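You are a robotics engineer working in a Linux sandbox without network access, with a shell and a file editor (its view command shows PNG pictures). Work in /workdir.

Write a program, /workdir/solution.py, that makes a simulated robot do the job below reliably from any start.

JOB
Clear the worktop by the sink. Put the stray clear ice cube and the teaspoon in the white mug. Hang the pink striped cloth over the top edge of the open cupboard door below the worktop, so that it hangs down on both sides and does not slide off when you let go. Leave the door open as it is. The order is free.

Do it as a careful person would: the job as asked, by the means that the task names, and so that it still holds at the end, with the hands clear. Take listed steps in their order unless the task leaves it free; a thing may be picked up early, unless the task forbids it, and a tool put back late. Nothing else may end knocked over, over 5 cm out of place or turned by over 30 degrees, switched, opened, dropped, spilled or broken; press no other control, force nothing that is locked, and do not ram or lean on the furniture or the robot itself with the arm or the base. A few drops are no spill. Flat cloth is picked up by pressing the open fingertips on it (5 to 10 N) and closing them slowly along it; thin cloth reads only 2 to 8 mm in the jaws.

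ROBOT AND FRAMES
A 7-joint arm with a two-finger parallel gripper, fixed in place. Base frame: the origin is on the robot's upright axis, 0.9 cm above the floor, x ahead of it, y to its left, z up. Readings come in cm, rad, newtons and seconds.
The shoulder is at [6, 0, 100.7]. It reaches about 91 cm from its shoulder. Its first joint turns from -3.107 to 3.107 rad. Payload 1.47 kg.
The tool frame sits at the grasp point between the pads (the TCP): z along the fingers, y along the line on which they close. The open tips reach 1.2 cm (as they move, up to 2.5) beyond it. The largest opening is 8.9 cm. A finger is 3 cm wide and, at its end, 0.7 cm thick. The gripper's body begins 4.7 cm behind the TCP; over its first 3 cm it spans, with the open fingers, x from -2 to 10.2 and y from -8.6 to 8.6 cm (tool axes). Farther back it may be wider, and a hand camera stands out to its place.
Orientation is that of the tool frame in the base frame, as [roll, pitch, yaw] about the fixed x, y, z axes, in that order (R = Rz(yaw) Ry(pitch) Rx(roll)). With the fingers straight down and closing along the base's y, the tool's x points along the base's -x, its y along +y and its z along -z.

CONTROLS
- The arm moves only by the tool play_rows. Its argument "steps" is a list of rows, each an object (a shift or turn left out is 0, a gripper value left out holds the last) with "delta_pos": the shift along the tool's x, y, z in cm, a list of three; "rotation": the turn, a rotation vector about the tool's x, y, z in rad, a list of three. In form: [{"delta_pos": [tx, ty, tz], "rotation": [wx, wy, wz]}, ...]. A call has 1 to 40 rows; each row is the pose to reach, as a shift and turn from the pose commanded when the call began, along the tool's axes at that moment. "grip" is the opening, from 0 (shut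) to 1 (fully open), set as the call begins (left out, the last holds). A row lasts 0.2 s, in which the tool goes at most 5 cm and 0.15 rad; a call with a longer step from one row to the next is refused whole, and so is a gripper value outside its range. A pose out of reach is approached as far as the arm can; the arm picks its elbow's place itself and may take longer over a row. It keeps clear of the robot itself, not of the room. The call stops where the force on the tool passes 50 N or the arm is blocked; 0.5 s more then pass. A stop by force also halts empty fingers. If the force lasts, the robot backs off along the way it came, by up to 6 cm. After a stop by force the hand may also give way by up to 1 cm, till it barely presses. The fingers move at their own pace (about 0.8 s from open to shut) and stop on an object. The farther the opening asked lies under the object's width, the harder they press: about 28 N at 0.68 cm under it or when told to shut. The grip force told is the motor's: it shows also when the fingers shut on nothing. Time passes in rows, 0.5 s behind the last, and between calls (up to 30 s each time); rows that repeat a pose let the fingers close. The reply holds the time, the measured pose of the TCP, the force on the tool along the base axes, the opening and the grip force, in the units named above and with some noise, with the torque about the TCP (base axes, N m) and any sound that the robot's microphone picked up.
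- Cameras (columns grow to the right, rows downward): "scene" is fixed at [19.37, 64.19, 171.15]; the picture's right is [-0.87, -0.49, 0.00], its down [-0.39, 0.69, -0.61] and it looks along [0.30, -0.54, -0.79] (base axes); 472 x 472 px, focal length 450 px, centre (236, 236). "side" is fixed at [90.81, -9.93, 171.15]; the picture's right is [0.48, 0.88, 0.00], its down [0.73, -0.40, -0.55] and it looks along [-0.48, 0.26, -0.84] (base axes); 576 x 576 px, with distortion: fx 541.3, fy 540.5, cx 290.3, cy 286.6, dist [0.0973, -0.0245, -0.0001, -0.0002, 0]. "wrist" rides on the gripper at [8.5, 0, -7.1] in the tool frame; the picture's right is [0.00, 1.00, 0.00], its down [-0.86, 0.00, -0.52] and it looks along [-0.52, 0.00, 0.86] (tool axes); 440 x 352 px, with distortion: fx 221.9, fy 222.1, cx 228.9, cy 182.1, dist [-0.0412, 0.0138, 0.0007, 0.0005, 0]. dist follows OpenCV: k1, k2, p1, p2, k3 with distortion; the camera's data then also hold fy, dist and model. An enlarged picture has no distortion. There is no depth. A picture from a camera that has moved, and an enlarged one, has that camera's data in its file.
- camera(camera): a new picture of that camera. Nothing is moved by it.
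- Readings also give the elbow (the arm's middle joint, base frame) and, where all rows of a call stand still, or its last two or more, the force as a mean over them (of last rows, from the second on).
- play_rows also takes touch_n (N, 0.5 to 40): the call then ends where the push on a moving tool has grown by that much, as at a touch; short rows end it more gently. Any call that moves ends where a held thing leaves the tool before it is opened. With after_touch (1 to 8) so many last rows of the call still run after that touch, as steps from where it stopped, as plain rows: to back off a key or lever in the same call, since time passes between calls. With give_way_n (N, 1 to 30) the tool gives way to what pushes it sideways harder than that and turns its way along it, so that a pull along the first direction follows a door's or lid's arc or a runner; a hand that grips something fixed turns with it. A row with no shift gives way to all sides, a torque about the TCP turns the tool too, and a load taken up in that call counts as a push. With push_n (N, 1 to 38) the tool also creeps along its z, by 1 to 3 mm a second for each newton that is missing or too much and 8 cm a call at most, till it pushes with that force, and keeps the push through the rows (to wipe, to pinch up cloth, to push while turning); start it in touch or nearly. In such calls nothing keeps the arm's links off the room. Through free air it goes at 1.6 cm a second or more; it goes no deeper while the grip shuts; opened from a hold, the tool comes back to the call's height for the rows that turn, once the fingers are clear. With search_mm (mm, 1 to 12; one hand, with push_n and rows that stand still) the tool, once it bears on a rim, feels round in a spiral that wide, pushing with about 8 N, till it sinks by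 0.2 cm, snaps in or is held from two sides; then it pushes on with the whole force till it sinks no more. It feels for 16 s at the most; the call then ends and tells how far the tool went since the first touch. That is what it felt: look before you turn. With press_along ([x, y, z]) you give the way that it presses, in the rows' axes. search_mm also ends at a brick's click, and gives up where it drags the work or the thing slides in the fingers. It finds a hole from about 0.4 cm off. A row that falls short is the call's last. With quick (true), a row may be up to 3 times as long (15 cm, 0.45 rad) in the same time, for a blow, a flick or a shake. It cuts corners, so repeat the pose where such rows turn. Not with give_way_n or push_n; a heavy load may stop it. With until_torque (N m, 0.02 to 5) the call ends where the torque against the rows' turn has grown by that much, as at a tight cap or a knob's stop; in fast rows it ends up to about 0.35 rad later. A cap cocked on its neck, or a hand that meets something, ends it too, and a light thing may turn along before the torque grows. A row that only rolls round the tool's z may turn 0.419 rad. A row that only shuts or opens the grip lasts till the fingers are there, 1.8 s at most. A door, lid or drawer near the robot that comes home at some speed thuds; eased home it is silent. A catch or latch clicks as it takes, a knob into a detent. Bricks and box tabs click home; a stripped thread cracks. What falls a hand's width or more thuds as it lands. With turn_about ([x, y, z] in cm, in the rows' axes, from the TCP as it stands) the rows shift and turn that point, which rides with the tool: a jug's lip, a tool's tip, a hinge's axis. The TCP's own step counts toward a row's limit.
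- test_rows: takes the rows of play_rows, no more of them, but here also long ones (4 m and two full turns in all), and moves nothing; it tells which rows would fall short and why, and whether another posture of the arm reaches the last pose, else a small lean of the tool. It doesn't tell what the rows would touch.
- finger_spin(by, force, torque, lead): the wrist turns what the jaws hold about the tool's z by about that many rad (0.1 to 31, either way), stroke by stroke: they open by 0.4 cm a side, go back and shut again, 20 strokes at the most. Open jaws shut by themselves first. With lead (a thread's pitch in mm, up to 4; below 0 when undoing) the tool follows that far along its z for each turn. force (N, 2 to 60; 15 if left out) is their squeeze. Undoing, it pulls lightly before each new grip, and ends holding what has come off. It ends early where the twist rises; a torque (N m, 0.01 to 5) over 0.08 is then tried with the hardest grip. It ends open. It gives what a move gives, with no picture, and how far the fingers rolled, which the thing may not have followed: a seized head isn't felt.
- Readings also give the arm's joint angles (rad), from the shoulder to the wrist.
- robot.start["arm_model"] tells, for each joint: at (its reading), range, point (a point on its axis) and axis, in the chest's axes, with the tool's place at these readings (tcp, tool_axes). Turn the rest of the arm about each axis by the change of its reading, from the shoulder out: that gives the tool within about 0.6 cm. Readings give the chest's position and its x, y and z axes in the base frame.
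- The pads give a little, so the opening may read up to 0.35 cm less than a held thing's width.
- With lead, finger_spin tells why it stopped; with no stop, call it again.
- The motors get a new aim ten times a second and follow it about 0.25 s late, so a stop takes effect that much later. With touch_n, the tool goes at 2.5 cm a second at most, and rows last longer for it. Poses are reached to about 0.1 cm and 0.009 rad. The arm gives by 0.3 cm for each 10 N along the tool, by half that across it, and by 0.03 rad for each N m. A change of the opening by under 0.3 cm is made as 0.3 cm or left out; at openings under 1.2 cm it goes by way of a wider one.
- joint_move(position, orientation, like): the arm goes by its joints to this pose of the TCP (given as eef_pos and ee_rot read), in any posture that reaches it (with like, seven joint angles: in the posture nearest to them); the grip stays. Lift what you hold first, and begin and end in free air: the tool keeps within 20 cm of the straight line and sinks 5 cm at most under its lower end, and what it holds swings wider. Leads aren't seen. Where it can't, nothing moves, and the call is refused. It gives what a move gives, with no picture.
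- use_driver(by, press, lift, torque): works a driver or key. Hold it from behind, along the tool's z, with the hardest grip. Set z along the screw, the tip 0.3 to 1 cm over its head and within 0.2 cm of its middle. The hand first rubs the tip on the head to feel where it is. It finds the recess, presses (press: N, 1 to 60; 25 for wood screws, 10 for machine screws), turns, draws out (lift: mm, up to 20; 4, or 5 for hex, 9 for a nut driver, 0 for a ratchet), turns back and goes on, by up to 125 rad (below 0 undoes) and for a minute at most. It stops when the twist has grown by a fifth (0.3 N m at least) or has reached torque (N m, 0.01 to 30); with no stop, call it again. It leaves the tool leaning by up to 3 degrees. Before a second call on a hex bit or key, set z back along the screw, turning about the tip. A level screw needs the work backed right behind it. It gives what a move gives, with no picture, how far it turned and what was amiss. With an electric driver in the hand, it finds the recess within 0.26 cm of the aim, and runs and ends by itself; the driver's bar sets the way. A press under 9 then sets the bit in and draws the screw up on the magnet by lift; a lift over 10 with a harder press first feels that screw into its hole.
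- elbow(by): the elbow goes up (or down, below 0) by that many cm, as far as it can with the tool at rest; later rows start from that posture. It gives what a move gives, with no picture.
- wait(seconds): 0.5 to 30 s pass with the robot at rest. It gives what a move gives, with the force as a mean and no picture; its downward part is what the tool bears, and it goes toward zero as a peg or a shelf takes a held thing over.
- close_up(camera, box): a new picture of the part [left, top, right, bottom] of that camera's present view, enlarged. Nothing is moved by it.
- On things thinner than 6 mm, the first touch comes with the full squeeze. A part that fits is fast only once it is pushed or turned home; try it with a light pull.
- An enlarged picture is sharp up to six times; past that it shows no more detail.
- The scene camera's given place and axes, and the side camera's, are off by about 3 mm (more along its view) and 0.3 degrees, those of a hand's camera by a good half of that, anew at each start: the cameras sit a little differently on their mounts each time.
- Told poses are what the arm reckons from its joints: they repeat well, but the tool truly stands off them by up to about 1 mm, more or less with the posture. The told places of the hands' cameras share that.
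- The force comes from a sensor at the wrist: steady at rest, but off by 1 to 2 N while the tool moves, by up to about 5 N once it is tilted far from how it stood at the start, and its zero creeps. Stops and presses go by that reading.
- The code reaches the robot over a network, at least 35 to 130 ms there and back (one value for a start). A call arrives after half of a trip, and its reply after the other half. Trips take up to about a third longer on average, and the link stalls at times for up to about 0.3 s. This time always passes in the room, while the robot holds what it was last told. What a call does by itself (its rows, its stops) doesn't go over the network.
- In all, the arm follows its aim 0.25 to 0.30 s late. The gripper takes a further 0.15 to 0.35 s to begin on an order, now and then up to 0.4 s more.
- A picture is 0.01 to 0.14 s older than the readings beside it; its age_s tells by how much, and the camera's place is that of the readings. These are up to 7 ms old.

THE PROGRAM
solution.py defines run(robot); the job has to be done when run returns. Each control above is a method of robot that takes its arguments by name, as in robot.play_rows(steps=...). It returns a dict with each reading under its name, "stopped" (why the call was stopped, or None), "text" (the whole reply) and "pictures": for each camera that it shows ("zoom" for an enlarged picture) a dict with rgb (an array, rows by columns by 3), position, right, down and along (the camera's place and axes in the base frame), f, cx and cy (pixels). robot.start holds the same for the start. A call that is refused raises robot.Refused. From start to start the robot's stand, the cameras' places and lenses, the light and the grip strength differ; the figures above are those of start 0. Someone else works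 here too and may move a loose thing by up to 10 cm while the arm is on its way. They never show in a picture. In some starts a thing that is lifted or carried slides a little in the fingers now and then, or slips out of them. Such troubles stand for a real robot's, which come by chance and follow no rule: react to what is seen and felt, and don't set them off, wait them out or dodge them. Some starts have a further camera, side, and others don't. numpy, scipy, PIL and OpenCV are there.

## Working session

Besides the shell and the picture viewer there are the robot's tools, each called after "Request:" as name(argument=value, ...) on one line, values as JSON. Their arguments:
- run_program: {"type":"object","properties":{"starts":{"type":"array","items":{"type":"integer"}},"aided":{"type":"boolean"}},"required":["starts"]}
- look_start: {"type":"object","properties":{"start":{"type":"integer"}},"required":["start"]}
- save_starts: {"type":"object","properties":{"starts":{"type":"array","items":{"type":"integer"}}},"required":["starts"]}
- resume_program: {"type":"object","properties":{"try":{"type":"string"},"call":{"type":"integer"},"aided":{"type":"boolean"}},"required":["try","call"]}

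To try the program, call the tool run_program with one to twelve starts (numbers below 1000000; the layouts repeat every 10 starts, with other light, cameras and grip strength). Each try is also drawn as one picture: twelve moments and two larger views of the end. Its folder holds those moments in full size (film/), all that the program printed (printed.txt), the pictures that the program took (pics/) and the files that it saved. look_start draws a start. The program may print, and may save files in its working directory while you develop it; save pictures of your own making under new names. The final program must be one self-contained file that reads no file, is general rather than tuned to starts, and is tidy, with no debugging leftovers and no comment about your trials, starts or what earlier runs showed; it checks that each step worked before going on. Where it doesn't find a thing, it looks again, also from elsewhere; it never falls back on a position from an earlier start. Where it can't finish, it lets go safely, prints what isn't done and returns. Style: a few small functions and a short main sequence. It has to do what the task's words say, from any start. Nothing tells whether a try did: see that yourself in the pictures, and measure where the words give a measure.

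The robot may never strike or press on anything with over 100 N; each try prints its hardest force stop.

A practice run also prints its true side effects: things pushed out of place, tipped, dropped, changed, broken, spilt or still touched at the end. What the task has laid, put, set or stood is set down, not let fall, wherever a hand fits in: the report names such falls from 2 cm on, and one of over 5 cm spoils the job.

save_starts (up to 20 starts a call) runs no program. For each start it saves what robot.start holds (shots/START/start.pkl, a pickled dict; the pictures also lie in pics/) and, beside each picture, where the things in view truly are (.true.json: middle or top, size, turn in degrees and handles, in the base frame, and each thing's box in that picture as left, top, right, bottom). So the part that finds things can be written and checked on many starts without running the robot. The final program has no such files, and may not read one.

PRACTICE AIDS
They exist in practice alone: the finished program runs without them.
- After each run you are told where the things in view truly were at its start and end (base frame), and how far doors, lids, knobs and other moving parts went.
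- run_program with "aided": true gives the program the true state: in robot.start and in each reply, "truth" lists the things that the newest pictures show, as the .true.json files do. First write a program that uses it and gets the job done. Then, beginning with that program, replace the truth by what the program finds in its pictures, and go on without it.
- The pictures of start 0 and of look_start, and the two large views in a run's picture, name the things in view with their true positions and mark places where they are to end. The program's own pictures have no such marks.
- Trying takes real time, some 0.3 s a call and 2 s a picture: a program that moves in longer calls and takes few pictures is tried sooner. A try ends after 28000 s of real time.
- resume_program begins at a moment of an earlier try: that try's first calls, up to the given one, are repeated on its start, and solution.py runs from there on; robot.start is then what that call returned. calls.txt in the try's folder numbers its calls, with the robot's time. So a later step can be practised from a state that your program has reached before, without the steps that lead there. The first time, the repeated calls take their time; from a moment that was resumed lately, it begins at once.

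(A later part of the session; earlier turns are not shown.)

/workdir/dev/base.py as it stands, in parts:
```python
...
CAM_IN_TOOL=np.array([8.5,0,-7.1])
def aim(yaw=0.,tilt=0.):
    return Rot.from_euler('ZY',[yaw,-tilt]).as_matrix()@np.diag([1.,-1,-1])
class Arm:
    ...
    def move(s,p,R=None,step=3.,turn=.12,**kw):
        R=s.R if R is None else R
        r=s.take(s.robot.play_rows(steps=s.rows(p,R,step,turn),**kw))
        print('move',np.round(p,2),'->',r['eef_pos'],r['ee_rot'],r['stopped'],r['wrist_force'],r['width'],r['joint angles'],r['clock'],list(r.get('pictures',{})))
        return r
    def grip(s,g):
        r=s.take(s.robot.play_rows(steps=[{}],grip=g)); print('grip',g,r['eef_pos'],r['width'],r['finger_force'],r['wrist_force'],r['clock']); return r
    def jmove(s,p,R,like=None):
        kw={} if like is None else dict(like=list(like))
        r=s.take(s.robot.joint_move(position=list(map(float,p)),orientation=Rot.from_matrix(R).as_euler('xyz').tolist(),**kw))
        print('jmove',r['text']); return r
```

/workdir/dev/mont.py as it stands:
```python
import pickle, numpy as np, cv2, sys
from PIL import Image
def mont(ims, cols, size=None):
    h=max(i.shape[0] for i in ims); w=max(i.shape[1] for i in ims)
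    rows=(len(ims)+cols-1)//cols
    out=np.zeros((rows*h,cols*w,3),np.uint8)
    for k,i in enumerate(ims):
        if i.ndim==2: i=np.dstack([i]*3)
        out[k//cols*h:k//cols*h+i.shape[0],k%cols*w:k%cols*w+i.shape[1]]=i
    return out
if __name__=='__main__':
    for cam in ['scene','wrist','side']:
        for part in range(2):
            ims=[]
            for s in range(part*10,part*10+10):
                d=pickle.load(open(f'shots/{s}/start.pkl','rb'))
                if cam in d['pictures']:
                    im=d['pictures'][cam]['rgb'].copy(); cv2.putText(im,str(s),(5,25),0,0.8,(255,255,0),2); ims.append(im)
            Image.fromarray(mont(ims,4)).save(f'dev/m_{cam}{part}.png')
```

Request:
run_program(starts=[0], aided=true)

```text
start 0: the program ran to its end; ended at 20 s after 23 calls; force stops 0; side effects: none; picture: runs/002_start0/film.png
truly, at the start (base frame, cm): ice cube middle [71.4, 14.1, 91.4], turned -4.0 degrees; mug middle [62.7, 32.6, 94.9], turned 86.0 degrees; teaspoon middle [59.4, 15.0, 90.8], turned -4.0 degrees; bar cloth middle [72.5, -10.1, 90.2], its own corners [[58.2, 6.9, 90.4], [55.7, -23.3, 90.3], [85.9, -26.4, 90.3], [88.4, 3.8, 90.2]], 100% lying open
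truly, at the end (base frame, cm): ice cube middle [71.4, 14.1, 91.4], turned -4.0 degrees; mug middle [62.7, 32.6, 94.9], turned 86.0 degrees; teaspoon middle [59.4, 15.0, 90.8], turned -4.0 degrees; bar cloth middle [72.5, -10.1, 90.2], its own corners [[58.2, 6.9, 90.4], [55.7, -23.3, 90.3], [85.9, -26.4, 90.3], [88.4, 3.8, 90.2]], 100% lying open
truly, parts that move: top sink unit drawer slides from 0 (shut) to 475 (open) mm: 0 at the start, 0 to 0 on the way, 0 at the end; second sink unit drawer slides from 0 (shut) to 475 (open) mm: 0 at the start, 0 to 0 on the way, 0 at the end
p_z': [90.1, 91.5], 'handles': [[57.5, 15.2, 90.8]]}, {'name': 'bar cloth', 'centre': [72.5, -10.1, 90.2], 'corners': [[88.4, 3.8, 90.2], [58.2, 6.9, 90.4], [55.7, -23.3, 90.3], [85.9, -26.4, 90.3]], 'top_z': 90.4, 'own_corners': [[58.2, 6.9, 90.4], [55.7, -23.3, 90.3], [85.9, -26.4, 90.3], [88.4, 3.8, 90.2]], 'lies_open': 1.0}]
move [ 32.82  43.26 109.54] -> [32.84, 43.34, 109.62] [-3.14, -0.541, 0.501] None [0.1, -0.6, -0.2] 8.87 [0.531, -0.272, 0.529, 2.1, -0.199, 0.826, 0.675] 13.3 []
door2 taken ['wrist'] ['stopped', 'text', 'taken', 'truth', 'pictures']
{'position': array([ 35.96,  45.05, 120.01]), 'right': array([ 4.813e-01, -8.765e-01, -8.000e-04]), 'down': array([-0.8765, -0.4813,  0.0016]), 'along': array([-1.8e-03, -1.0e-04, -1.0e+00]), 'f': 221.9, 'cx': 228.9, 'cy': 182.1, 'fy': 222.1, 'dist': array([-0.0412,  0.0138,  0.0007,  0.0005,  0.    ]), 'model': 'radial', 'age_s': 0.03, 'rgb': (352, 440, 3)}
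move [ 36.82  13.26 109.54] -> [36.84, 13.24, 109.41] [-3.136, -0.543, 0.501] None [0.0, -0.5, 0.0] 8.87 [0.539, -0.942, -0.122, 2.604, -0.077, 0.935, -0.037] 16.2 []
door3 taken ['wrist'] ['stopped', 'text', 'taken', 'truth', 'pictures']
{'position': array([ 39.99,  14.93, 119.83]), 'right': array([ 0.4823, -0.876 , -0.0033]), 'down': array([-0.876 , -0.4823,  0.    ]), 'along': array([-0.0015,  0.0028, -1.    ]), 'f': 221.9, 'cx': 228.9, 'cy': 182.1, 'fy': 222.1, 'dist': array([-0.0412,  0.0138,  0.0007,  0.0005,  0.    ]), 'model': 'radial', 'age_s': 0.031, 'rgb': (352, 440, 3)}
grip 0 [36.85, 13.25, 109.45] 0.0 22.9 [0.0, -0.4, -0.3] 18.4
shut taken ['wrist'] ['stopped', 'text', 'taken', 'truth', 'pictures']
{'position': array([ 40.  ,  14.95, 119.83]), 'right': array([ 0.4816, -0.8764, -0.0021]), 'down': array([-8.764e-01, -4.816e-01,  8.000e-04]), 'along': array([-0.0017,  0.0014, -1.    ]), 'f': 221.9, 'cx': 228.9, 'cy': 182.1, 'fy': 222.1, 'dist': array([-0.0412,  0.0138,  0.0007,  0.0005,  0.    ]), 'model': 'radial', 'age_s': 0.041, 'rgb': (352, 440, 3)}
grip 0.3 [36.84, 13.25, 109.45] 2.69 0.0 [0.0, -0.3, -0.2] 20.1
g3 taken ['wrist'] ['stopped', 'text', 'taken', 'truth', 'pictures']
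{'position': array([ 40.  ,  14.95, 119.83]), 'right': array([ 0.4817, -0.8763, -0.002 ]), 'down': array([-8.763e-01, -4.817e-01,  8.000e-04]), 'along': array([-0.0017,  0.0014, -1.    ]), 'f': 221.9, 'cx': 228.9, 'cy': 182.1, 'fy': 222.1, 'dist': array([-0.0412,  0.0138,  0.0007,  0.0005,  0.    ]), 'model': 'radial', 'age_s': 0.043, 'rgb': (352, 440, 3)}
```

```bash
cd /workdir; ls runs runs/002_start0 runs/002_start0/*/; cut -c1-400 runs/002_start0/printed.txt | head -50; cat runs/002_start0/calls.txt | cut -c1-200| head -30; python3 -c "
import pickle,sys; sys.path.insert(0,'dev')
from mont import *
S=pickle.load(open('runs/002_start0/S.pkl','rb'))
for k,v in S.items(): print(k,v['rgb'].shape)
Image.fromarray(mont([v['rgb'] for v in S.values()],4)).save('dev/a.png')
"
```

```text
runs:
002_start0

runs/002_start0:
S.pkl
calls.txt
film
film.png
pics
printed.txt
solution.py

runs/002_start0/film/:
00_0s.png
01_6s.png
02_6s.png
03_11s.png
04_11s.png
05_18s.png
06_18s.png
07_19s.png
08_19s.png
09_20s.png
10_20s.png
11_20s.png

runs/002_start0/pics/:
000_scene.json
000_scene.png
000_side.json
000_side.png
000_wrist.json
000_wrist.png
002_wrist.json
002_wrist.png
003_zoom.json
003_zoom.png
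006_wrist.json
006_wrist.png
007_zoom.json
007_zoom.png
009_wrist.json
009_wrist.png
010_zoom.json
010_zoom.png
013_wrist.json
013_wrist.png
015_wrist.json
015_wrist.png
017_wrist.json
017_wrist.png
020_wrist.json
020_wrist.png
021_side.json
021_side.png
022_scene.json
022_scene.png
024_wrist.json
024_wrist.png
025_side.json
025_side.png
026_scene.json
026_scene.png
[{'name': 'ice cube', 'centre': [71.4, 14.1, 91.4], 'size': [2.6, 2.6, 2.6], 'yaw': -4.0, 'tilt': 0, 'foot_top_z': [90.1, 92.7]}, {'name': 'mug', 'centre': [62.7, 32.6, 94.9], 'size': [11.6, 7.8, 9.5], 'yaw': 86.0, 'tilt': 0, 'foot_top_z': [90.1, 99.6], 'handles': [[63.1, 38.0, 95.7]]}, {'name': 'teaspoon', 'centre': [59.4, 15.0, 90.8], 'size': [14.0, 2.9, 1.4], 'yaw': -4.0, 'tilt': 0, 'foot_top_z
jmove clock: 3.8
eef_pos: [56.34, 11.94, 129.56]
ee_rot: [3.14, -0.538, 0.001]
wrist_force: [-0.1, -0.6, -0.3]
torque: [0.08, -0.03, 0.03]
width: 8.87
finger_force: 0.0
joint angles: [0.22, -0.11, 0.07, 1.41, -0.145, 1.325, 0.29]
elbow: [7.78, 0.79, 130.41]
chest position: [-0.0, -0.0, 100.7]
chest axes: [[1.0, 0.0, 0.0], [0.0, 1.0, 0.0], [0.0, 0.0, 1.0]]
over taken ['wrist'] ['stopped', 'text', 'taken', 'truth', 'pictures']
{'position': array([ 59.97,  11.97, 139.92]), 'right': array([ 8.0e-04, -1.0e+00,  1.8e-03]), 'down': array([-1.0e+00, -8.0e-04,  4.7e-03]), 'along': array([-0.0047, -0.0019, -1.    ]), 'f': 221.9, 'cx': 228.9, 'cy': 182.1, 'fy': 222.1, 'dist': array([-0.0412,  0.0138,  0.0007,  0.0005,  0.    ]), 'model': 'radial', 'age_s': 0.038, 'rgb': (352, 440, 3)}
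overz 1.96 times; it has an f, cx and cy of its own ['zoom'] ['stopped', 'text', '1.96 times; it has an f, cx and cy of its own', 'truth', 'pictures']
{'position': array([ 59.96,  11.98, 139.92]), 'right': array([ 0.0012, -1.    ,  0.0021]), 'down': array([-1.    , -0.0011,  0.0046]), 'along': array([-0.0046, -0.0021, -1.    ]), 'f': 434.1, 'cx': 238.1, 'cy': 243.9, 'age_s': 0.052, 'rgb': (351, 440, 3)}
move [ 62.37  14.   104.54] -> [62.51, 14.08, 104.47] [3.141, -0.541, 0.002] None [0.1, -0.4, -0.3] 8.87 [0.201, -0.002, 0.079, 2.023, -0.246, 0.611, 0.442] 6.4 []
cube taken ['wrist'] ['stopped', 'text', 'taken', 'truth', 'pictures']
{'position': array([ 66.1 ,  14.07, 114.86]), 'right': array([ 1.8e-03, -1.0e+00,  2.0e-04]), 'down': array([-1.    , -0.0018,  0.0013]), 'along': array([-1.3e-03, -2.0e-04, -1.0e+00]), 'f': 221.9, 'cx': 228.9, 'cy': 182.1, 'fy': 222.1, 'dist': array([-0.0412,  0.0138,  0.0007,  0.0005,  0.    ]), 'model': 'radial', 'age_s': 0.042, 'rgb': (352, 440, 3)}
cubez 2.31 times; it has an f, cx and cy of its own ['zoom'] ['stopped', 'text', '2.31 times; it has an f, cx and cy of its own', 'truth', 'pictures']
{'position': array([ 66.09,  14.06, 114.88]), 'right': array([ 0.0018, -1.    ,  0.    ]), 'down': array([-1.0e+00, -1.8e-03,  9.0e-04]), 'along': array([-9.e-04, -0.e+00, -1.e+00]), 'f': 511.5, 'cx': 229.3, 'cy': 286.1, 'age_s': 0.032, 'rgb': (351, 440, 3)}
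move [ 58.37  31.   113.54] -> [58.41, 30.91, 113.6] [-3.141, -0.541, -0.004] None [1.0, -0.5, 0.0] 8.87 [0.396, 0.112, 0.257, 1.606, -0.41, 1.018, 0.792] 8.6 []
mug taken ['wrist'] ['stopped', 'text', 'taken', 'truth', 'pictures']
{'position': array([ 61.88,  31.01, 123.99]), 'right': array([-4.7e-03, -1.0e+00,  4.0e-04]), 'down': array([-1.0e+00,  4.7e-03,  7.0e-04]), 'along': array([-7.e-04, -4.e-04, -1.e+00]), 'f': 221.9, 'cx': 228.9, 'cy': 182.1, 'fy': 222.1, 'dist': array([-0.0412,  0.0138,  0.0007,  0.0005,  0.    ]), 'model': 'radial', 'age_s': 0.032, 'rgb': (352, 440, 3)}
mugz 2.32 times; it has an f, cx and cy of its own ['zoom'] ['stopped', 'text', '2.32 times; it has an f, cx and cy of its own', 'truth', 'pictures']
{'position': array([ 61.88,  31.03, 124.02]), 'right': array([-4.3e-03, -1.0e+00,  3.0e-04]), 'down': array([-1.    ,  0.0043,  0.    ]), 'along': array([-0.e+00, -3.e-04, -1.e+00]), 'f': 514.1, 'cx': 229.2, 'cy': 192.2, 'age_s': 0.046, 'rgb': (351, 440, 3)}
move [ 28.82  30.26 114.54] -> [28.67, 30.29, 114.41] [3.136, -0.544, 0.501] None [0.1, -0.9, -0.6] 8.87 [0.665, -0.737, 0.281, 2.33, -0.038, 1.026, 0.436] 11.4 []
door1 taken ['wrist'] ['stopped', 'text', 'taken', 'truth', 'pictures']
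{'position': array([ 31.78,  32.04, 124.85]), 'right': array([ 0.4785, -0.8781,  0.0055]), 'down': array([-0.8781, -0.4785, -0.0016]), 'along': array([ 0.0041, -0.004 , -1.    ]), 'f': 221.9, 'cx': 228.9, 'cy': 182.1, 'fy': 222.1, 'dist': array([-0.0412,  0.0138,  0.0007,  0.0005,  0.    ]), 'model': 'radial', 'age_s': 0.047, 'rgb': (352, 440, 3)}
[{'name': 'ice cube', 'centre': [71.4, 14.1, 91.4], 'size': [2.6, 2.6, 2.6], 'yaw': -4.0, 'tilt': 0, 'foot_top_z': [90.1, 92.7]}, {'name': 'mug', 'centre': [62.7, 32.6, 94.9], 'size': [11.6, 7.8, 9.5], 'yaw': 86.0, 'tilt': 0, 'foot_top_z': [90.1, 99.6], 'handles': [[63.1, 38.0, 95.7]]}, {'name': 'teaspoon', 'centre': [59.4, 15.0, 90.8], 'size': [14.0, 2.9, 1.4], 'yaw': -4.0, 'tilt': 0, 'foot_top_z
move [ 32.82  43.26 109.54] -> [32.84, 43.34, 109.62] [-3.14, -0.541, 0.501] None [0.1, -0.6, -0.2] 8.87 [0.531, -0.272, 0.529, 2.1, -0.199, 0.826, 0.675] 13.3 []
door2 taken ['wrist'] ['stopped', 'text', 'taken', 'truth', 'pictures']
{'position': array([ 35.96,  45.05, 120.01]), 'right': array([ 4.813e-01, -8.765e-01, -8.000e-04]), 'down': array([-0.8765, -0.4813,  0.0016]), 'along': array([-1.8e-03, -1.0e-04, -1.0e+00]), 'f': 221.9, 'cx': 228.9, 'cy': 182.1, 'fy': 222.1, 'dist': array([-0.0412,  0.0138,  0.0007,  0.0005,  0.    ]), 'model': 'radial', 'age_s': 0.03, 'rgb': (352, 440, 3)}
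move [ 36.82  13.26 109.54] -> [36.84, 13.24, 109.41] [-3.136, -0.543, 0.501] None [0.0, -0.5, 0.0] 8.87 [0.539, -0.942, -0.122, 2.604, -0.077, 0.935, -0.037] 16.2 []
door3 taken ['wrist'] ['stopped', 'text', 'taken', 'truth', 'pictures']
{'position': array([ 39.99,  14.93, 119.83]), 'right': array([ 0.4823, -0.876 , -0.0033]), 'down': array([-0.876 , -0.4823,  0.    ]), 'along': array([-0.0015,  0.0028, -1.    ]), 'f': 221.9, 'cx': 228.9, 'cy': 182.1, 'fy': 222.1, 'dist': array([-0.0412,  0.0138,  0.0007,  0.0005,  0.    ]), 'model': 'radial', 'age_s': 0.031, 'rgb': (352, 440, 3)}
grip 0 [36.85, 13.25, 109.45] 0.0 22.9 [0.0, -0.4, -0.3] 18.4
shut taken ['wrist'] ['stopped', 'text', 'taken', 'truth', 'pictures']
{'position': array([ 40.  ,  14.95, 119.83]), 'right': array([ 0.4816, -0.8764, -0.0021]), 'down': array([-8.764e-01, -4.816e-01,  8.000e-04]), 'along': array([-0.0017,  0.0014, -1.    ]), 'f': 221.9, 'cx': 228.9, 'cy': 182.1, 'fy': 222.1, 'dist': array([-0.0412,  0.0138,  0.0007,  0.0005,  0.    ]), 'model': 'radial', 'age_s': 0.041, 'rgb': (352, 440, 3)}
grip 0.3 [36.84, 13.25, 109.45] 2.69 0.0 [0.0, -0.3, -0.2] 20.1
g3 taken ['wrist'] ['stopped', 'text', 'taken', 'truth', 'pictures']
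{'position': array([ 40.  ,  14.95, 119.83]), 'right': array([ 0.4817, -0.8763, -0.002 ]), 'down': array([-8.763e-01, -4.817e-01,  8.000e-04]), 'along': array([-0.0017,  0.0014, -1.    ]), 'f': 221.9, 'cx': 228.9, 'cy': 182.1, 'fy': 222.1, 'dist': array([-0.0412,  0.0138,  0.0007,  0.0005,  0.    ]), 'model': 'radial', 'age_s': 0.043, 'rgb': (352, 440, 3)}
1 3.8 s joint_move
2 3.9 s camera
3 4.0 s close_up
4 6.4 s play_rows
5 6.5 s camera
6 6.6 s close_up
7 8.6 s play_rows
8 8.7 s camera
9 8.8 s close_up
10 11.4 s play_rows
11 11.5 s camera
12 13.3 s play_rows
13 13.4 s camera
14 16.2 s play_rows
15 16.3 s camera
16 18.4 s play_rows
17 18.5 s camera
18 18.5 s camera
19 18.6 s camera
20 20.1 s play_rows
21 20.2 s camera
22 20.2 s camera
23 20.3 s camera
over (352, 440, 3)
overz (351, 440, 3)
cube (352, 440, 3)
cubez (351, 440, 3)
mug (352, 440, 3)
mugz (351, 440, 3)
door1 (352, 440, 3)
door2 (352, 440, 3)
door3 (352, 440, 3)
shut (352, 440, 3)
g3 (352, 440, 3)
```

View /workdir/dev/a.png

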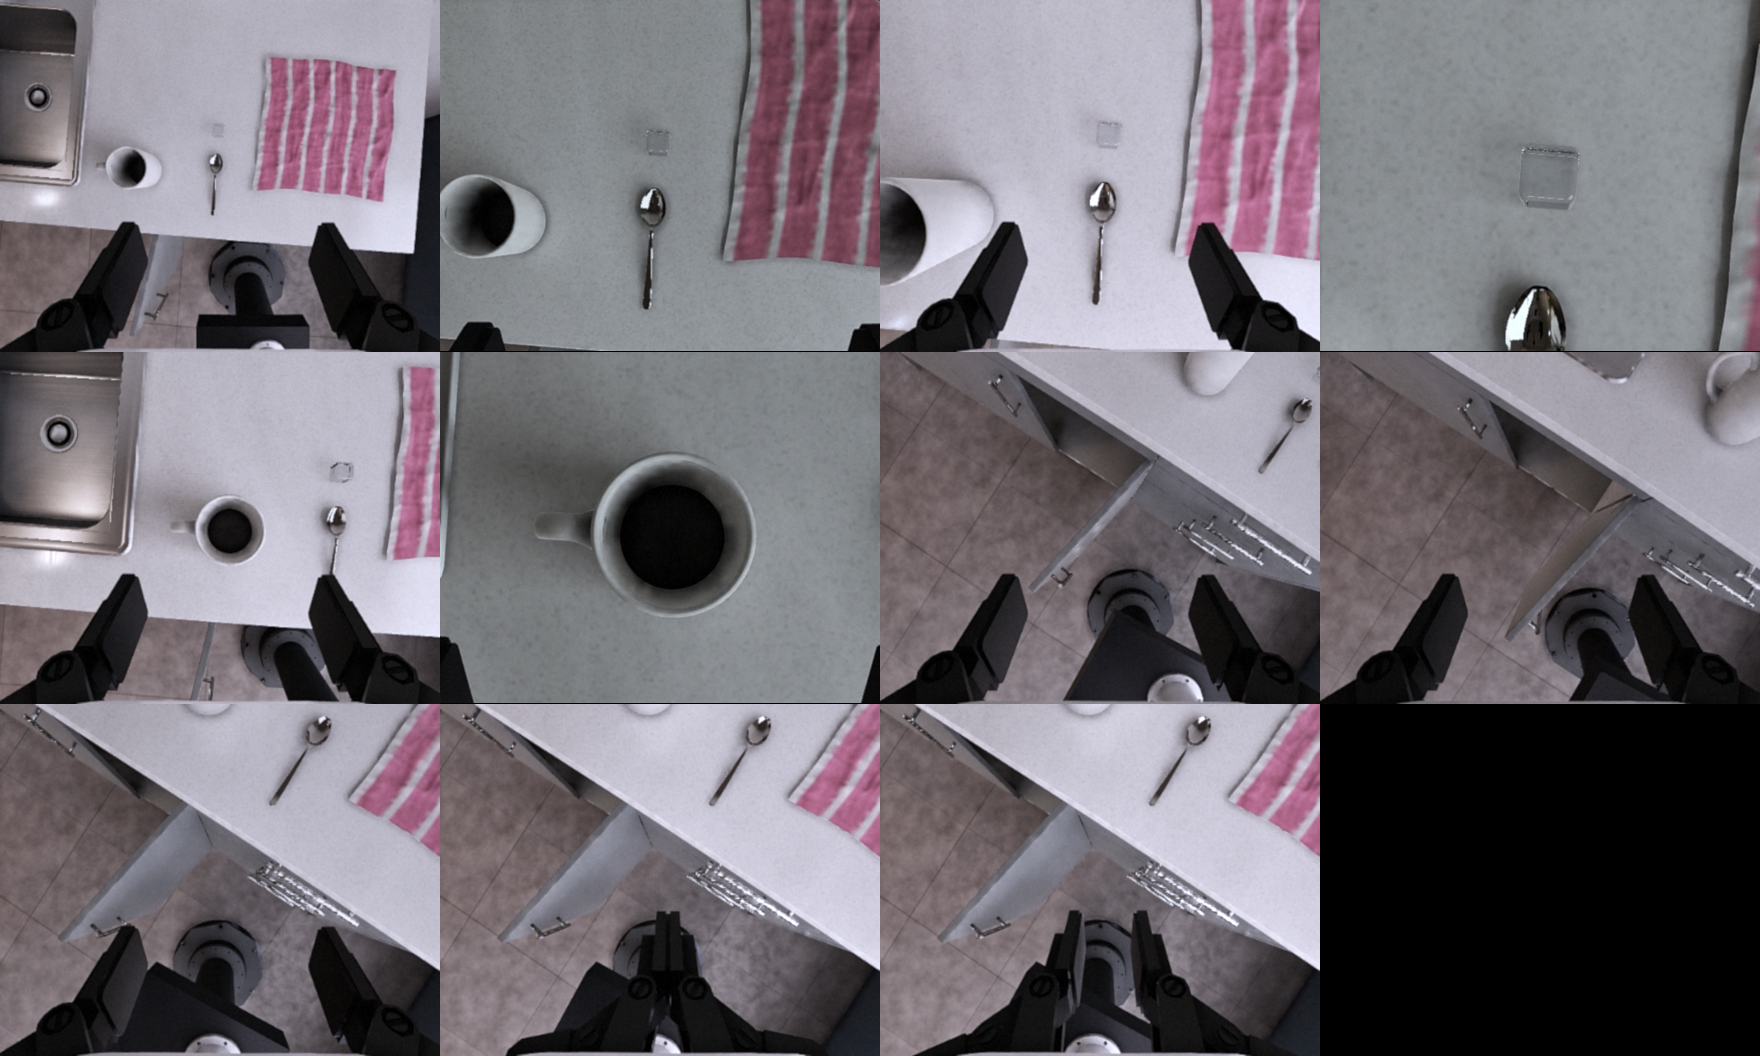

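View /workdir/runs/002_start0/film.png

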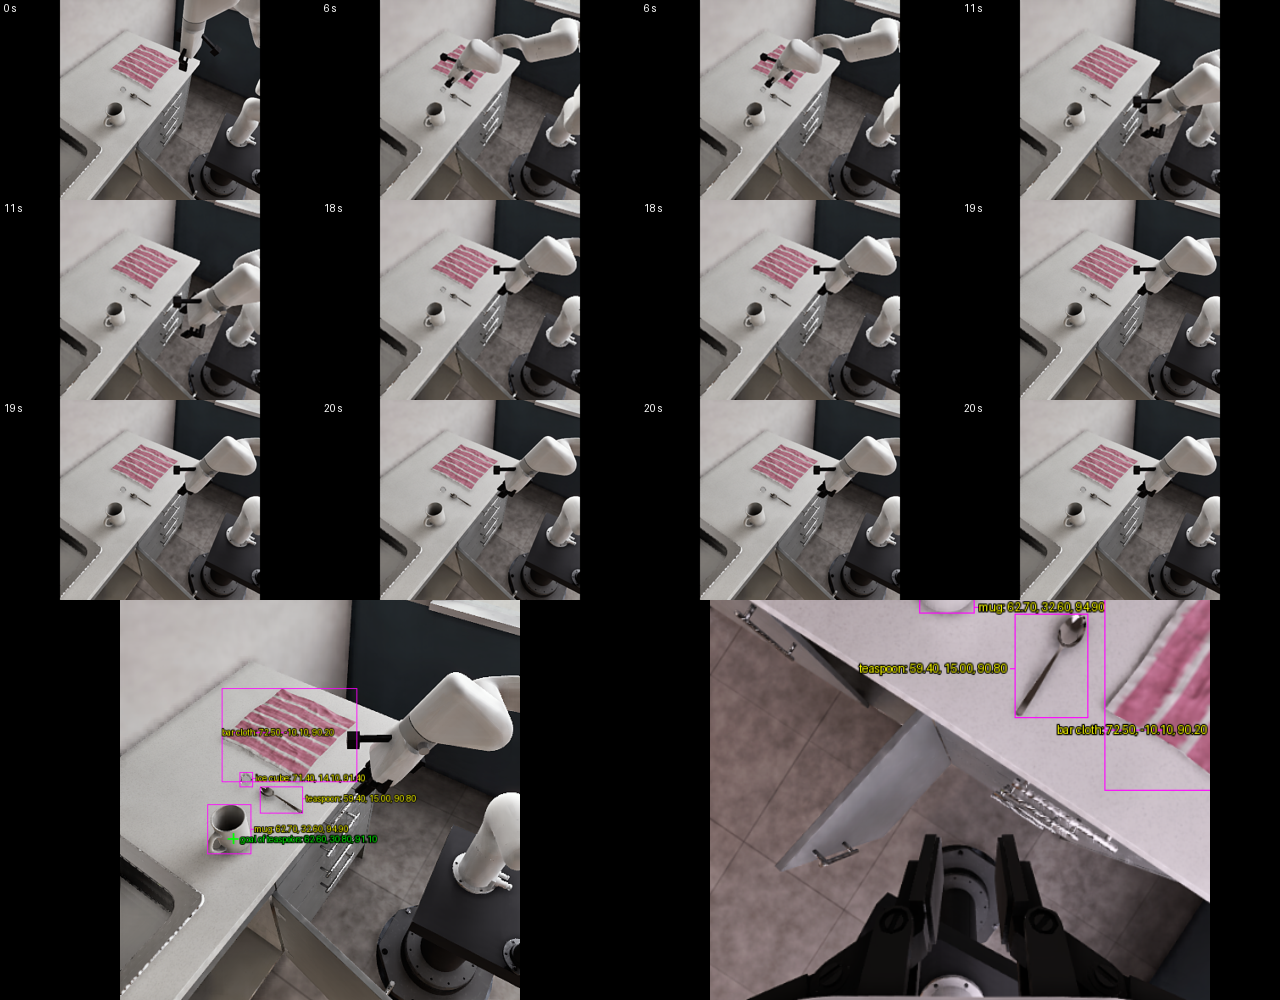

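```bash
cd /workdir; cat > dev/geo.py <<'E'
import numpy as np, cv2
def K_of(p): return np.array([[p['f'],0,p['cx']],[0,p.get('fy',p['f']),p['cy']],[0,0,1.]])
def axes(p): return np.array([p['right'],p['down'],p['along']],float)
def project(p,P):
    P=np.asarray(P,float); q=(P-p['position'])@axes(p).T
    x,y=q[...,0]/q[...,2],q[...,1]/q[...,2]
    k1,k2,p1,p2,k3=p.get('dist',np.zeros(5)); r=x*x+y*y; g=1+r*(k1+r*(k2+r*k3))
    x,y=x*g+2*p1*x*y+p2*(r+2*x*x),y*g+p1*(r+2*y*y)+2*p2*x*y
    return np.stack([p['f']*x+p['cx'],p.get('fy',p['f'])*y+p['cy']],-1)
def rays(p,uv):
    n=cv2.undistortPoints(np.asarray(uv,float).reshape(-1,1,2),K_of(p),np.asarray(p.get('dist',np.zeros(5)),float)).reshape(-1,2)
    return np.c_[n,np.ones(len(n))]@axes(p)
def tri(ps,uvs):
    A=np.zeros((3,3));b=np.zeros(3)
    for p,uv in zip(ps,uvs):
        d=rays(p,uv)[0];d/=np.linalg.norm(d);M=np.eye(3)-np.outer(d,d);A+=M;b+=M@p['position']
    return np.linalg.solve(A,b)
def ortho(p,z,x0,x1,y0,y1,res):
    X,Y=np.meshgrid(np.arange(x1,x0,-res),np.arange(y1,y0,-res),indexing='ij')
    uv=project(p,np.stack([X,Y,np.full_like(X,z)],-1)).astype(np.float32)-0.5
    return cv2.remap(p['rgb'],uv[...,0],uv[...,1],cv2.INTER_CUBIC)
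E
python3 -c "
import pickle,sys; sys.path.insert(0,'dev')
from mont import *; from geo import *
S=pickle.load(open('runs/002_start0/S.pkl','rb'))
ps=[S['door1'],S['door2'],S['door3']]
print(tri(ps,[(152,237),(189,286),(61,236)]))
print(tri(ps[:2],[(272,105),(312,143)]))
for n,uv in [('shut',(228,208)),('g3',(195,208)),('door3',(128,224))]:
    pass
Image.fromarray(mont([ortho(p,z,0,60,5,50,0.125) for z in (68,71,74) for p in ps ],3)).save('dev/a.png')
"
```

```text
[11.73568029 41.75168213 72.07904898]
[54.52881467 31.75372657 66.80354567]
```

View /workdir/dev/a.png

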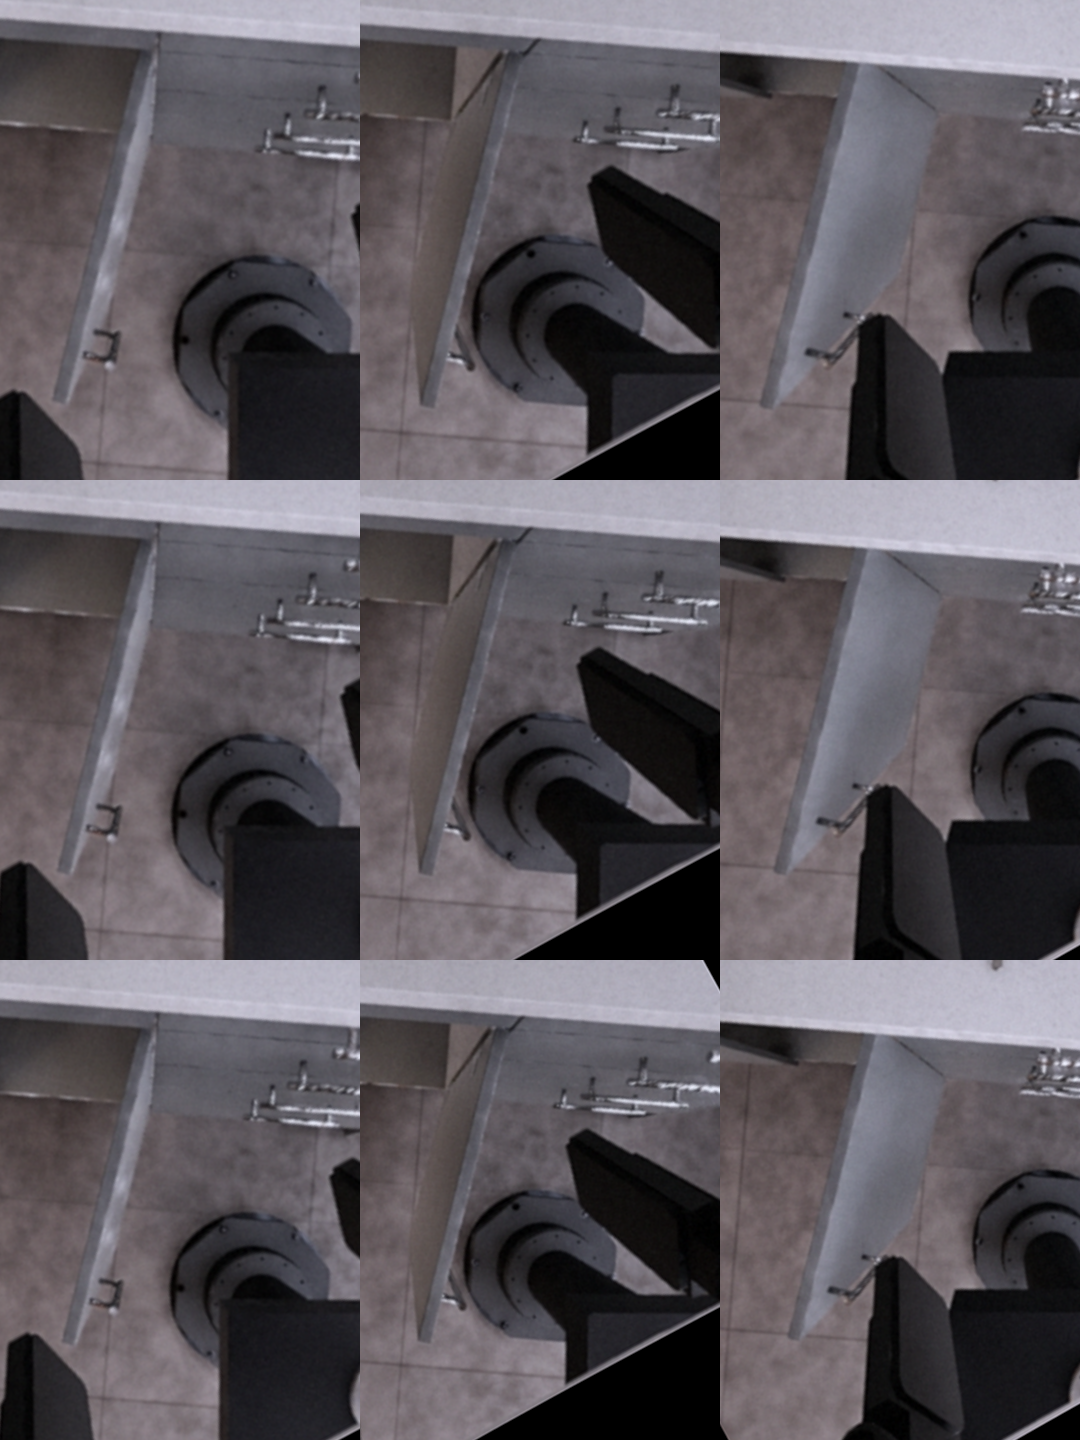

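```bash
cd /workdir; cat dev/base.py dev/geo.py > solution.py; cat >> solution.py <<'E'
def tip(w):
    y=3.5465-(8.9-w)/2
    return 1.2+np.sqrt(5.5**2-y*y)-4.2039
def run(robot):
    a=Arm(robot); S={}
    tr={t['name']:t for t in robot.start['truth']}
    def shot(n,box=None,cam='wrist'):
        r=robot.camera(camera=cam) if box is None else robot.close_up(camera=cam,box=box)
        S[n]=list(r['pictures'].values())[0]
        print('   ',n,[(t['name'],t['centre'],t.get('yaw'),t.get('tilt'),t.get('foot_top_z')) for t in r['truth'] if t['name']!='bar cloth'])
        pickle.dump(S,open('S.pkl','wb'))
    def ext(n,P,h=40):
        for cam in ('scene','side'):
            u,v=project(robot.start['pictures'][cam],P)
            shot(n+cam,[int(u-h),int(v-h),int(u+h),int(v+h)],cam)
    T=np.radians(31)
    R=aim(0,T)
    a.jmove(np.array([60,12,140])-R@CAM_IN_TOOL,R,[0.2,-0.2,0,1.4,0,1.3,0.2])
    c=np.array(tr['ice cube']['centre']); z0=tr['ice cube']['foot_top_z'][0]
    m=np.array(tr['mug']['centre']); my=np.radians(tr['mug']['yaw']); m[:2]-=1.9*np.array([np.cos(my),np.sin(my)])
    R=aim(np.radians(tr['ice cube']['yaw']))
    a.move([c[0],c[1],z0+10],R,grip=0.6)
    shot('pre')
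    a.move([c[0],c[1],z0+3.5],R)
    a.move([c[0],c[1],z0+1],R,step=0.15,touch_n=3)
    print('table by touch',a.p[2]-tip(a.last['width']),z0)
    a.move([c[0],c[1],z0+1.3+tip(2.6)],R)
    a.grip(0.2)
    shot('gripped')
    a.move([c[0],c[1],z0+15],R)
    shot('held'); shot('heldz',[170,150,290,270])
    a.move([m[0],m[1],z0+15],R)
    shot('overmug')
    a.move([m[0],m[1],z0+10],R)
    ext('in',m+[0,0,7])
    a.move([m[0],m[1],z0+5],R,step=0.15,touch_n=2)
    print('tips below rim',z0+9.5-(a.p[2]-tip(2.6)))
    ext('touch',m+[0,0,7])
    a.move(a.p+[0,0,0.4],R)
    a.grip(0.36)
    shot('released')
    a.move([m[0],m[1],z0+16],R)
    R=aim(0,T)
    a.move(np.array([m[0],m[1],z0+30])-R@CAM_IN_TOOL,R)
    shot('mugz',[180,130,280,230])
    # spoon
    s=np.array(tr['teaspoon']['centre']); sy=np.radians(tr['teaspoon']['yaw']); d=np.array([np.cos(sy),np.sin(sy),0])
    ext('spoon',s,45)
    t=np.radians(40); R=aim(sy,t)
    g=s-4.5*d; g[2]=z0
    corner=np.array([-1.5,0,tip(2.5)])
    a.move(g+[0,0,14]-R@corner,R,grip=0.3)
    a.move(g+[0,0,3]-R@corner,R)
    shot('pre_s')
    a.move(g+[0,0,-1]-R@corner,R,step=0.15,touch_n=3)
    print('corner z',(a.p+R@corner)[2],z0)
    a.move(a.p+[0,0,0.1],R)
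    a.grip(0)
    shot('grip_s'); ext('grip_s',g,45)
    a.move(a.p+[0,0,6],R)
    shot('lift_s')
    a.move(a.p+[0,0,20],R)
    R2=aim(sy,t-np.radians(75))
    a.move(a.p,R2)
    shot('turn_s'); ext('turn_s',a.p-[0,0,5],70)
    sd=R2@np.array([np.cos(t),0,np.sin(t)])
    bowl=corner+11.5*np.array([np.cos(t),0,np.sin(t)])
    a.move(np.array([m[0],m[1],z0+12])-R2@bowl,R2)
    shot('over_s')
    a.move(np.array([m[0]+2.0,m[1],z0+4.5])-R2@bowl,R2)
    shot('in_s')
    a.move(np.array([m[0]+2.3,m[1],z0+0.5])-R2@bowl,R2,step=0.15,touch_n=1.5)
    print('bowl tip',a.p+a.R@bowl-[m[0],m[1],z0])
    shot('touch_s'); ext('touch_s',m+[0,0,7])
    a.grip(0.3)
    shot('rel_s')
    a.move(a.p-5*a.R[:,2])
    a.move(a.p+[0,0,8])
    R=aim(0,T)
    a.move(np.array([m[0],m[1],z0+35])-R@CAM_IN_TOOL,R,grip=1)
    shot('mugz2',[180,130,280,230])
E
cat > dev/show.py <<'E'
import pickle,sys,glob; sys.path.insert(0,'/workdir/dev')
from mont import *
d=sorted(glob.glob('/workdir/runs/*'))[-1] if len(sys.argv)<2 or sys.argv[1]=='-' else glob.glob('/workdir/runs/'+sys.argv[1]+'*')[0]
S=pickle.load(open(d+'/S.pkl','rb'))
ims=[]
for k,v in S.items():
    if len(sys.argv)>2 and not any(x in k for x in sys.argv[2:]): continue
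    im=v['rgb'].copy(); f=360/max(im.shape); im=cv2.resize(im,None,fx=f,fy=f,interpolation=cv2.INTER_AREA); cv2.putText(im,k,(5,18),0,0.6,(255,255,0),1); ims.append(im)
Image.fromarray(mont(ims,5)).save('/workdir/dev/a.png')
E
```

```text
(no output)
```

Request:
run_program(starts=[0], aided=true)

```text
start 0: the program crashed; ended at 51 s after 48 calls; force stops 0; side effects: teaspoon is still touched; picture: runs/003_start0/film.png
truly, at the start (base frame, cm): ice cube middle [71.4, 14.1, 91.4], turned -4.0 degrees; mug middle [62.7, 32.6, 94.9], turned 86.0 degrees; teaspoon middle [59.4, 15.0, 90.8], turned -4.0 degrees; bar cloth middle [72.5, -10.1, 90.2], its own corners [[58.2, 6.9, 90.4], [55.7, -23.3, 90.3], [85.9, -26.4, 90.3], [88.4, 3.8, 90.2]], 100% lying open
truly, at the end (base frame, cm): ice cube middle [62.3, 29.2, 92.1], turned -12.0 degrees; mug middle [62.7, 32.6, 94.9], turned 86.0 degrees; teaspoon middle [55.9, 15.6, 113.4], turned -4.0 degrees; bar cloth middle [72.5, -10.1, 90.2], its own corners [[58.2, 6.9, 90.4], [55.7, -23.3, 90.3], [85.9, -26.4, 90.3], [88.4, 3.8, 90.2]], 100% lying open
truly, parts that move: top sink unit drawer slides from 0 (shut) to 475 (open) mm: 0 at the start, 0 to 0 on the way, 0 at the end; second sink unit drawer slides from 0 (shut) to 475 (open) mm: 0 at the start, 0 to 0 on the way, 0 at the end
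('second sink unit drawer', [70.8, -0.7, 63.3], None, None, None)]
move [ 54.44  15.35 119.  ] -> [54.53, 15.27, 119.04] [3.14, -0.696, -0.071] None [0.2, -0.7, -1.4] 0.85 [0.426, -0.33, -0.01, 2.011, -0.41, 0.869, 0.656] 45.7 []
move [ 54.53  15.27 119.04] -> [54.47, 15.24, 118.93] [-3.14, 0.194, -0.068] None [-0.3, 0.4, -0.5] 0.85 [0.302, 0.6, -0.105, 0.496, 0.143, 2.231, 0.356] 48.0 []
    turn_s [('ice cube', [62.3, 29.2, 92.1], -12.0, 0, [90.8, 93.4]), ('mug', [62.7, 32.6, 94.9], 86.0, 0, [90.1, 99.6]), ('teaspoon', [55.8, 15.1, 113.7], -5.0, 51, [107.8, 119.6])]
    turn_sscene [('ice cube', [62.3, 29.2, 92.1], -12.0, 0, [90.8, 93.4]), ('mug', [62.7, 32.6, 94.9], 86.0, 0, [90.1, 99.6]), ('teaspoon', [55.8, 15.1, 113.7], -4.0, 51, [107.8, 119.6])]
    turn_sside [('ice cube', [62.3, 29.2, 92.1], -12.0, 0, [90.8, 93.4]), ('mug', [62.7, 32.6, 94.9], 86.0, 0, [90.1, 99.6]), ('teaspoon', [55.8, 15.1, 113.8], -4.0, 51, [107.9, 119.6])]
move [ 62.25  30.73 114.38] -> [54.53, 15.4, 118.86] [-3.136, 0.197, -0.066] None [0.2, 0.0, 0.1] 0.85 [0.288, 0.63, -0.07, 0.445, 0.133, 2.251, 0.367] 49.5 []
    over_s [('ice cube', [62.3, 29.2, 92.1], -12.0, 0, [90.8, 93.4]), ('mug', [62.7, 32.6, 94.9], 86.0, 0, [90.1, 99.6]), ('teaspoon', [55.8, 15.4, 113.6], -4.0, 52, [107.7, 119.5])]
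move [ 64.25  30.73 106.88] -> [54.62, 15.61, 118.64] [-3.136, 0.199, -0.066] None [0.0, 0.1, -0.5] 0.85 [0.286, 0.668, -0.068, 0.382, 0.138, 2.278, 0.374] 50.5 []
    in_s [('ice cube', [62.3, 29.2, 92.1], -12.0, 0, [90.8, 93.4]), ('mug', [62.7, 32.6, 94.9], 86.0, 0, [90.1, 99.6]), ('teaspoon', [55.9, 15.6, 113.4], -4.0, 52, [107.5, 119.3])]
Traceback (most recent call last):
  File "solution.py", line 118, in run
    a.move(np.array([m[0]+2.3,m[1],z0+0.5])-R2@bowl,R2,step=0.15,touch_n=1.5)
    ~~~~~~^^^^^^^^^^^^^^^^^^^^^^^^^^^^^^^^^^^^^^^^^^^^^^^^^^^^^^^^^^^^^^^^^^^
  File "solution.py", line 17, in move
    r=s.take(s.robot.play_rows(steps=s.rows(p,R,step,turn),**kw))
             ~~~~~~~~~~~~~~~~~^^^^^^^^^^^^^^^^^^^^^^^^^^^^^^^^^^
Refused: the rows must be a list of 1 to 40 entries
```

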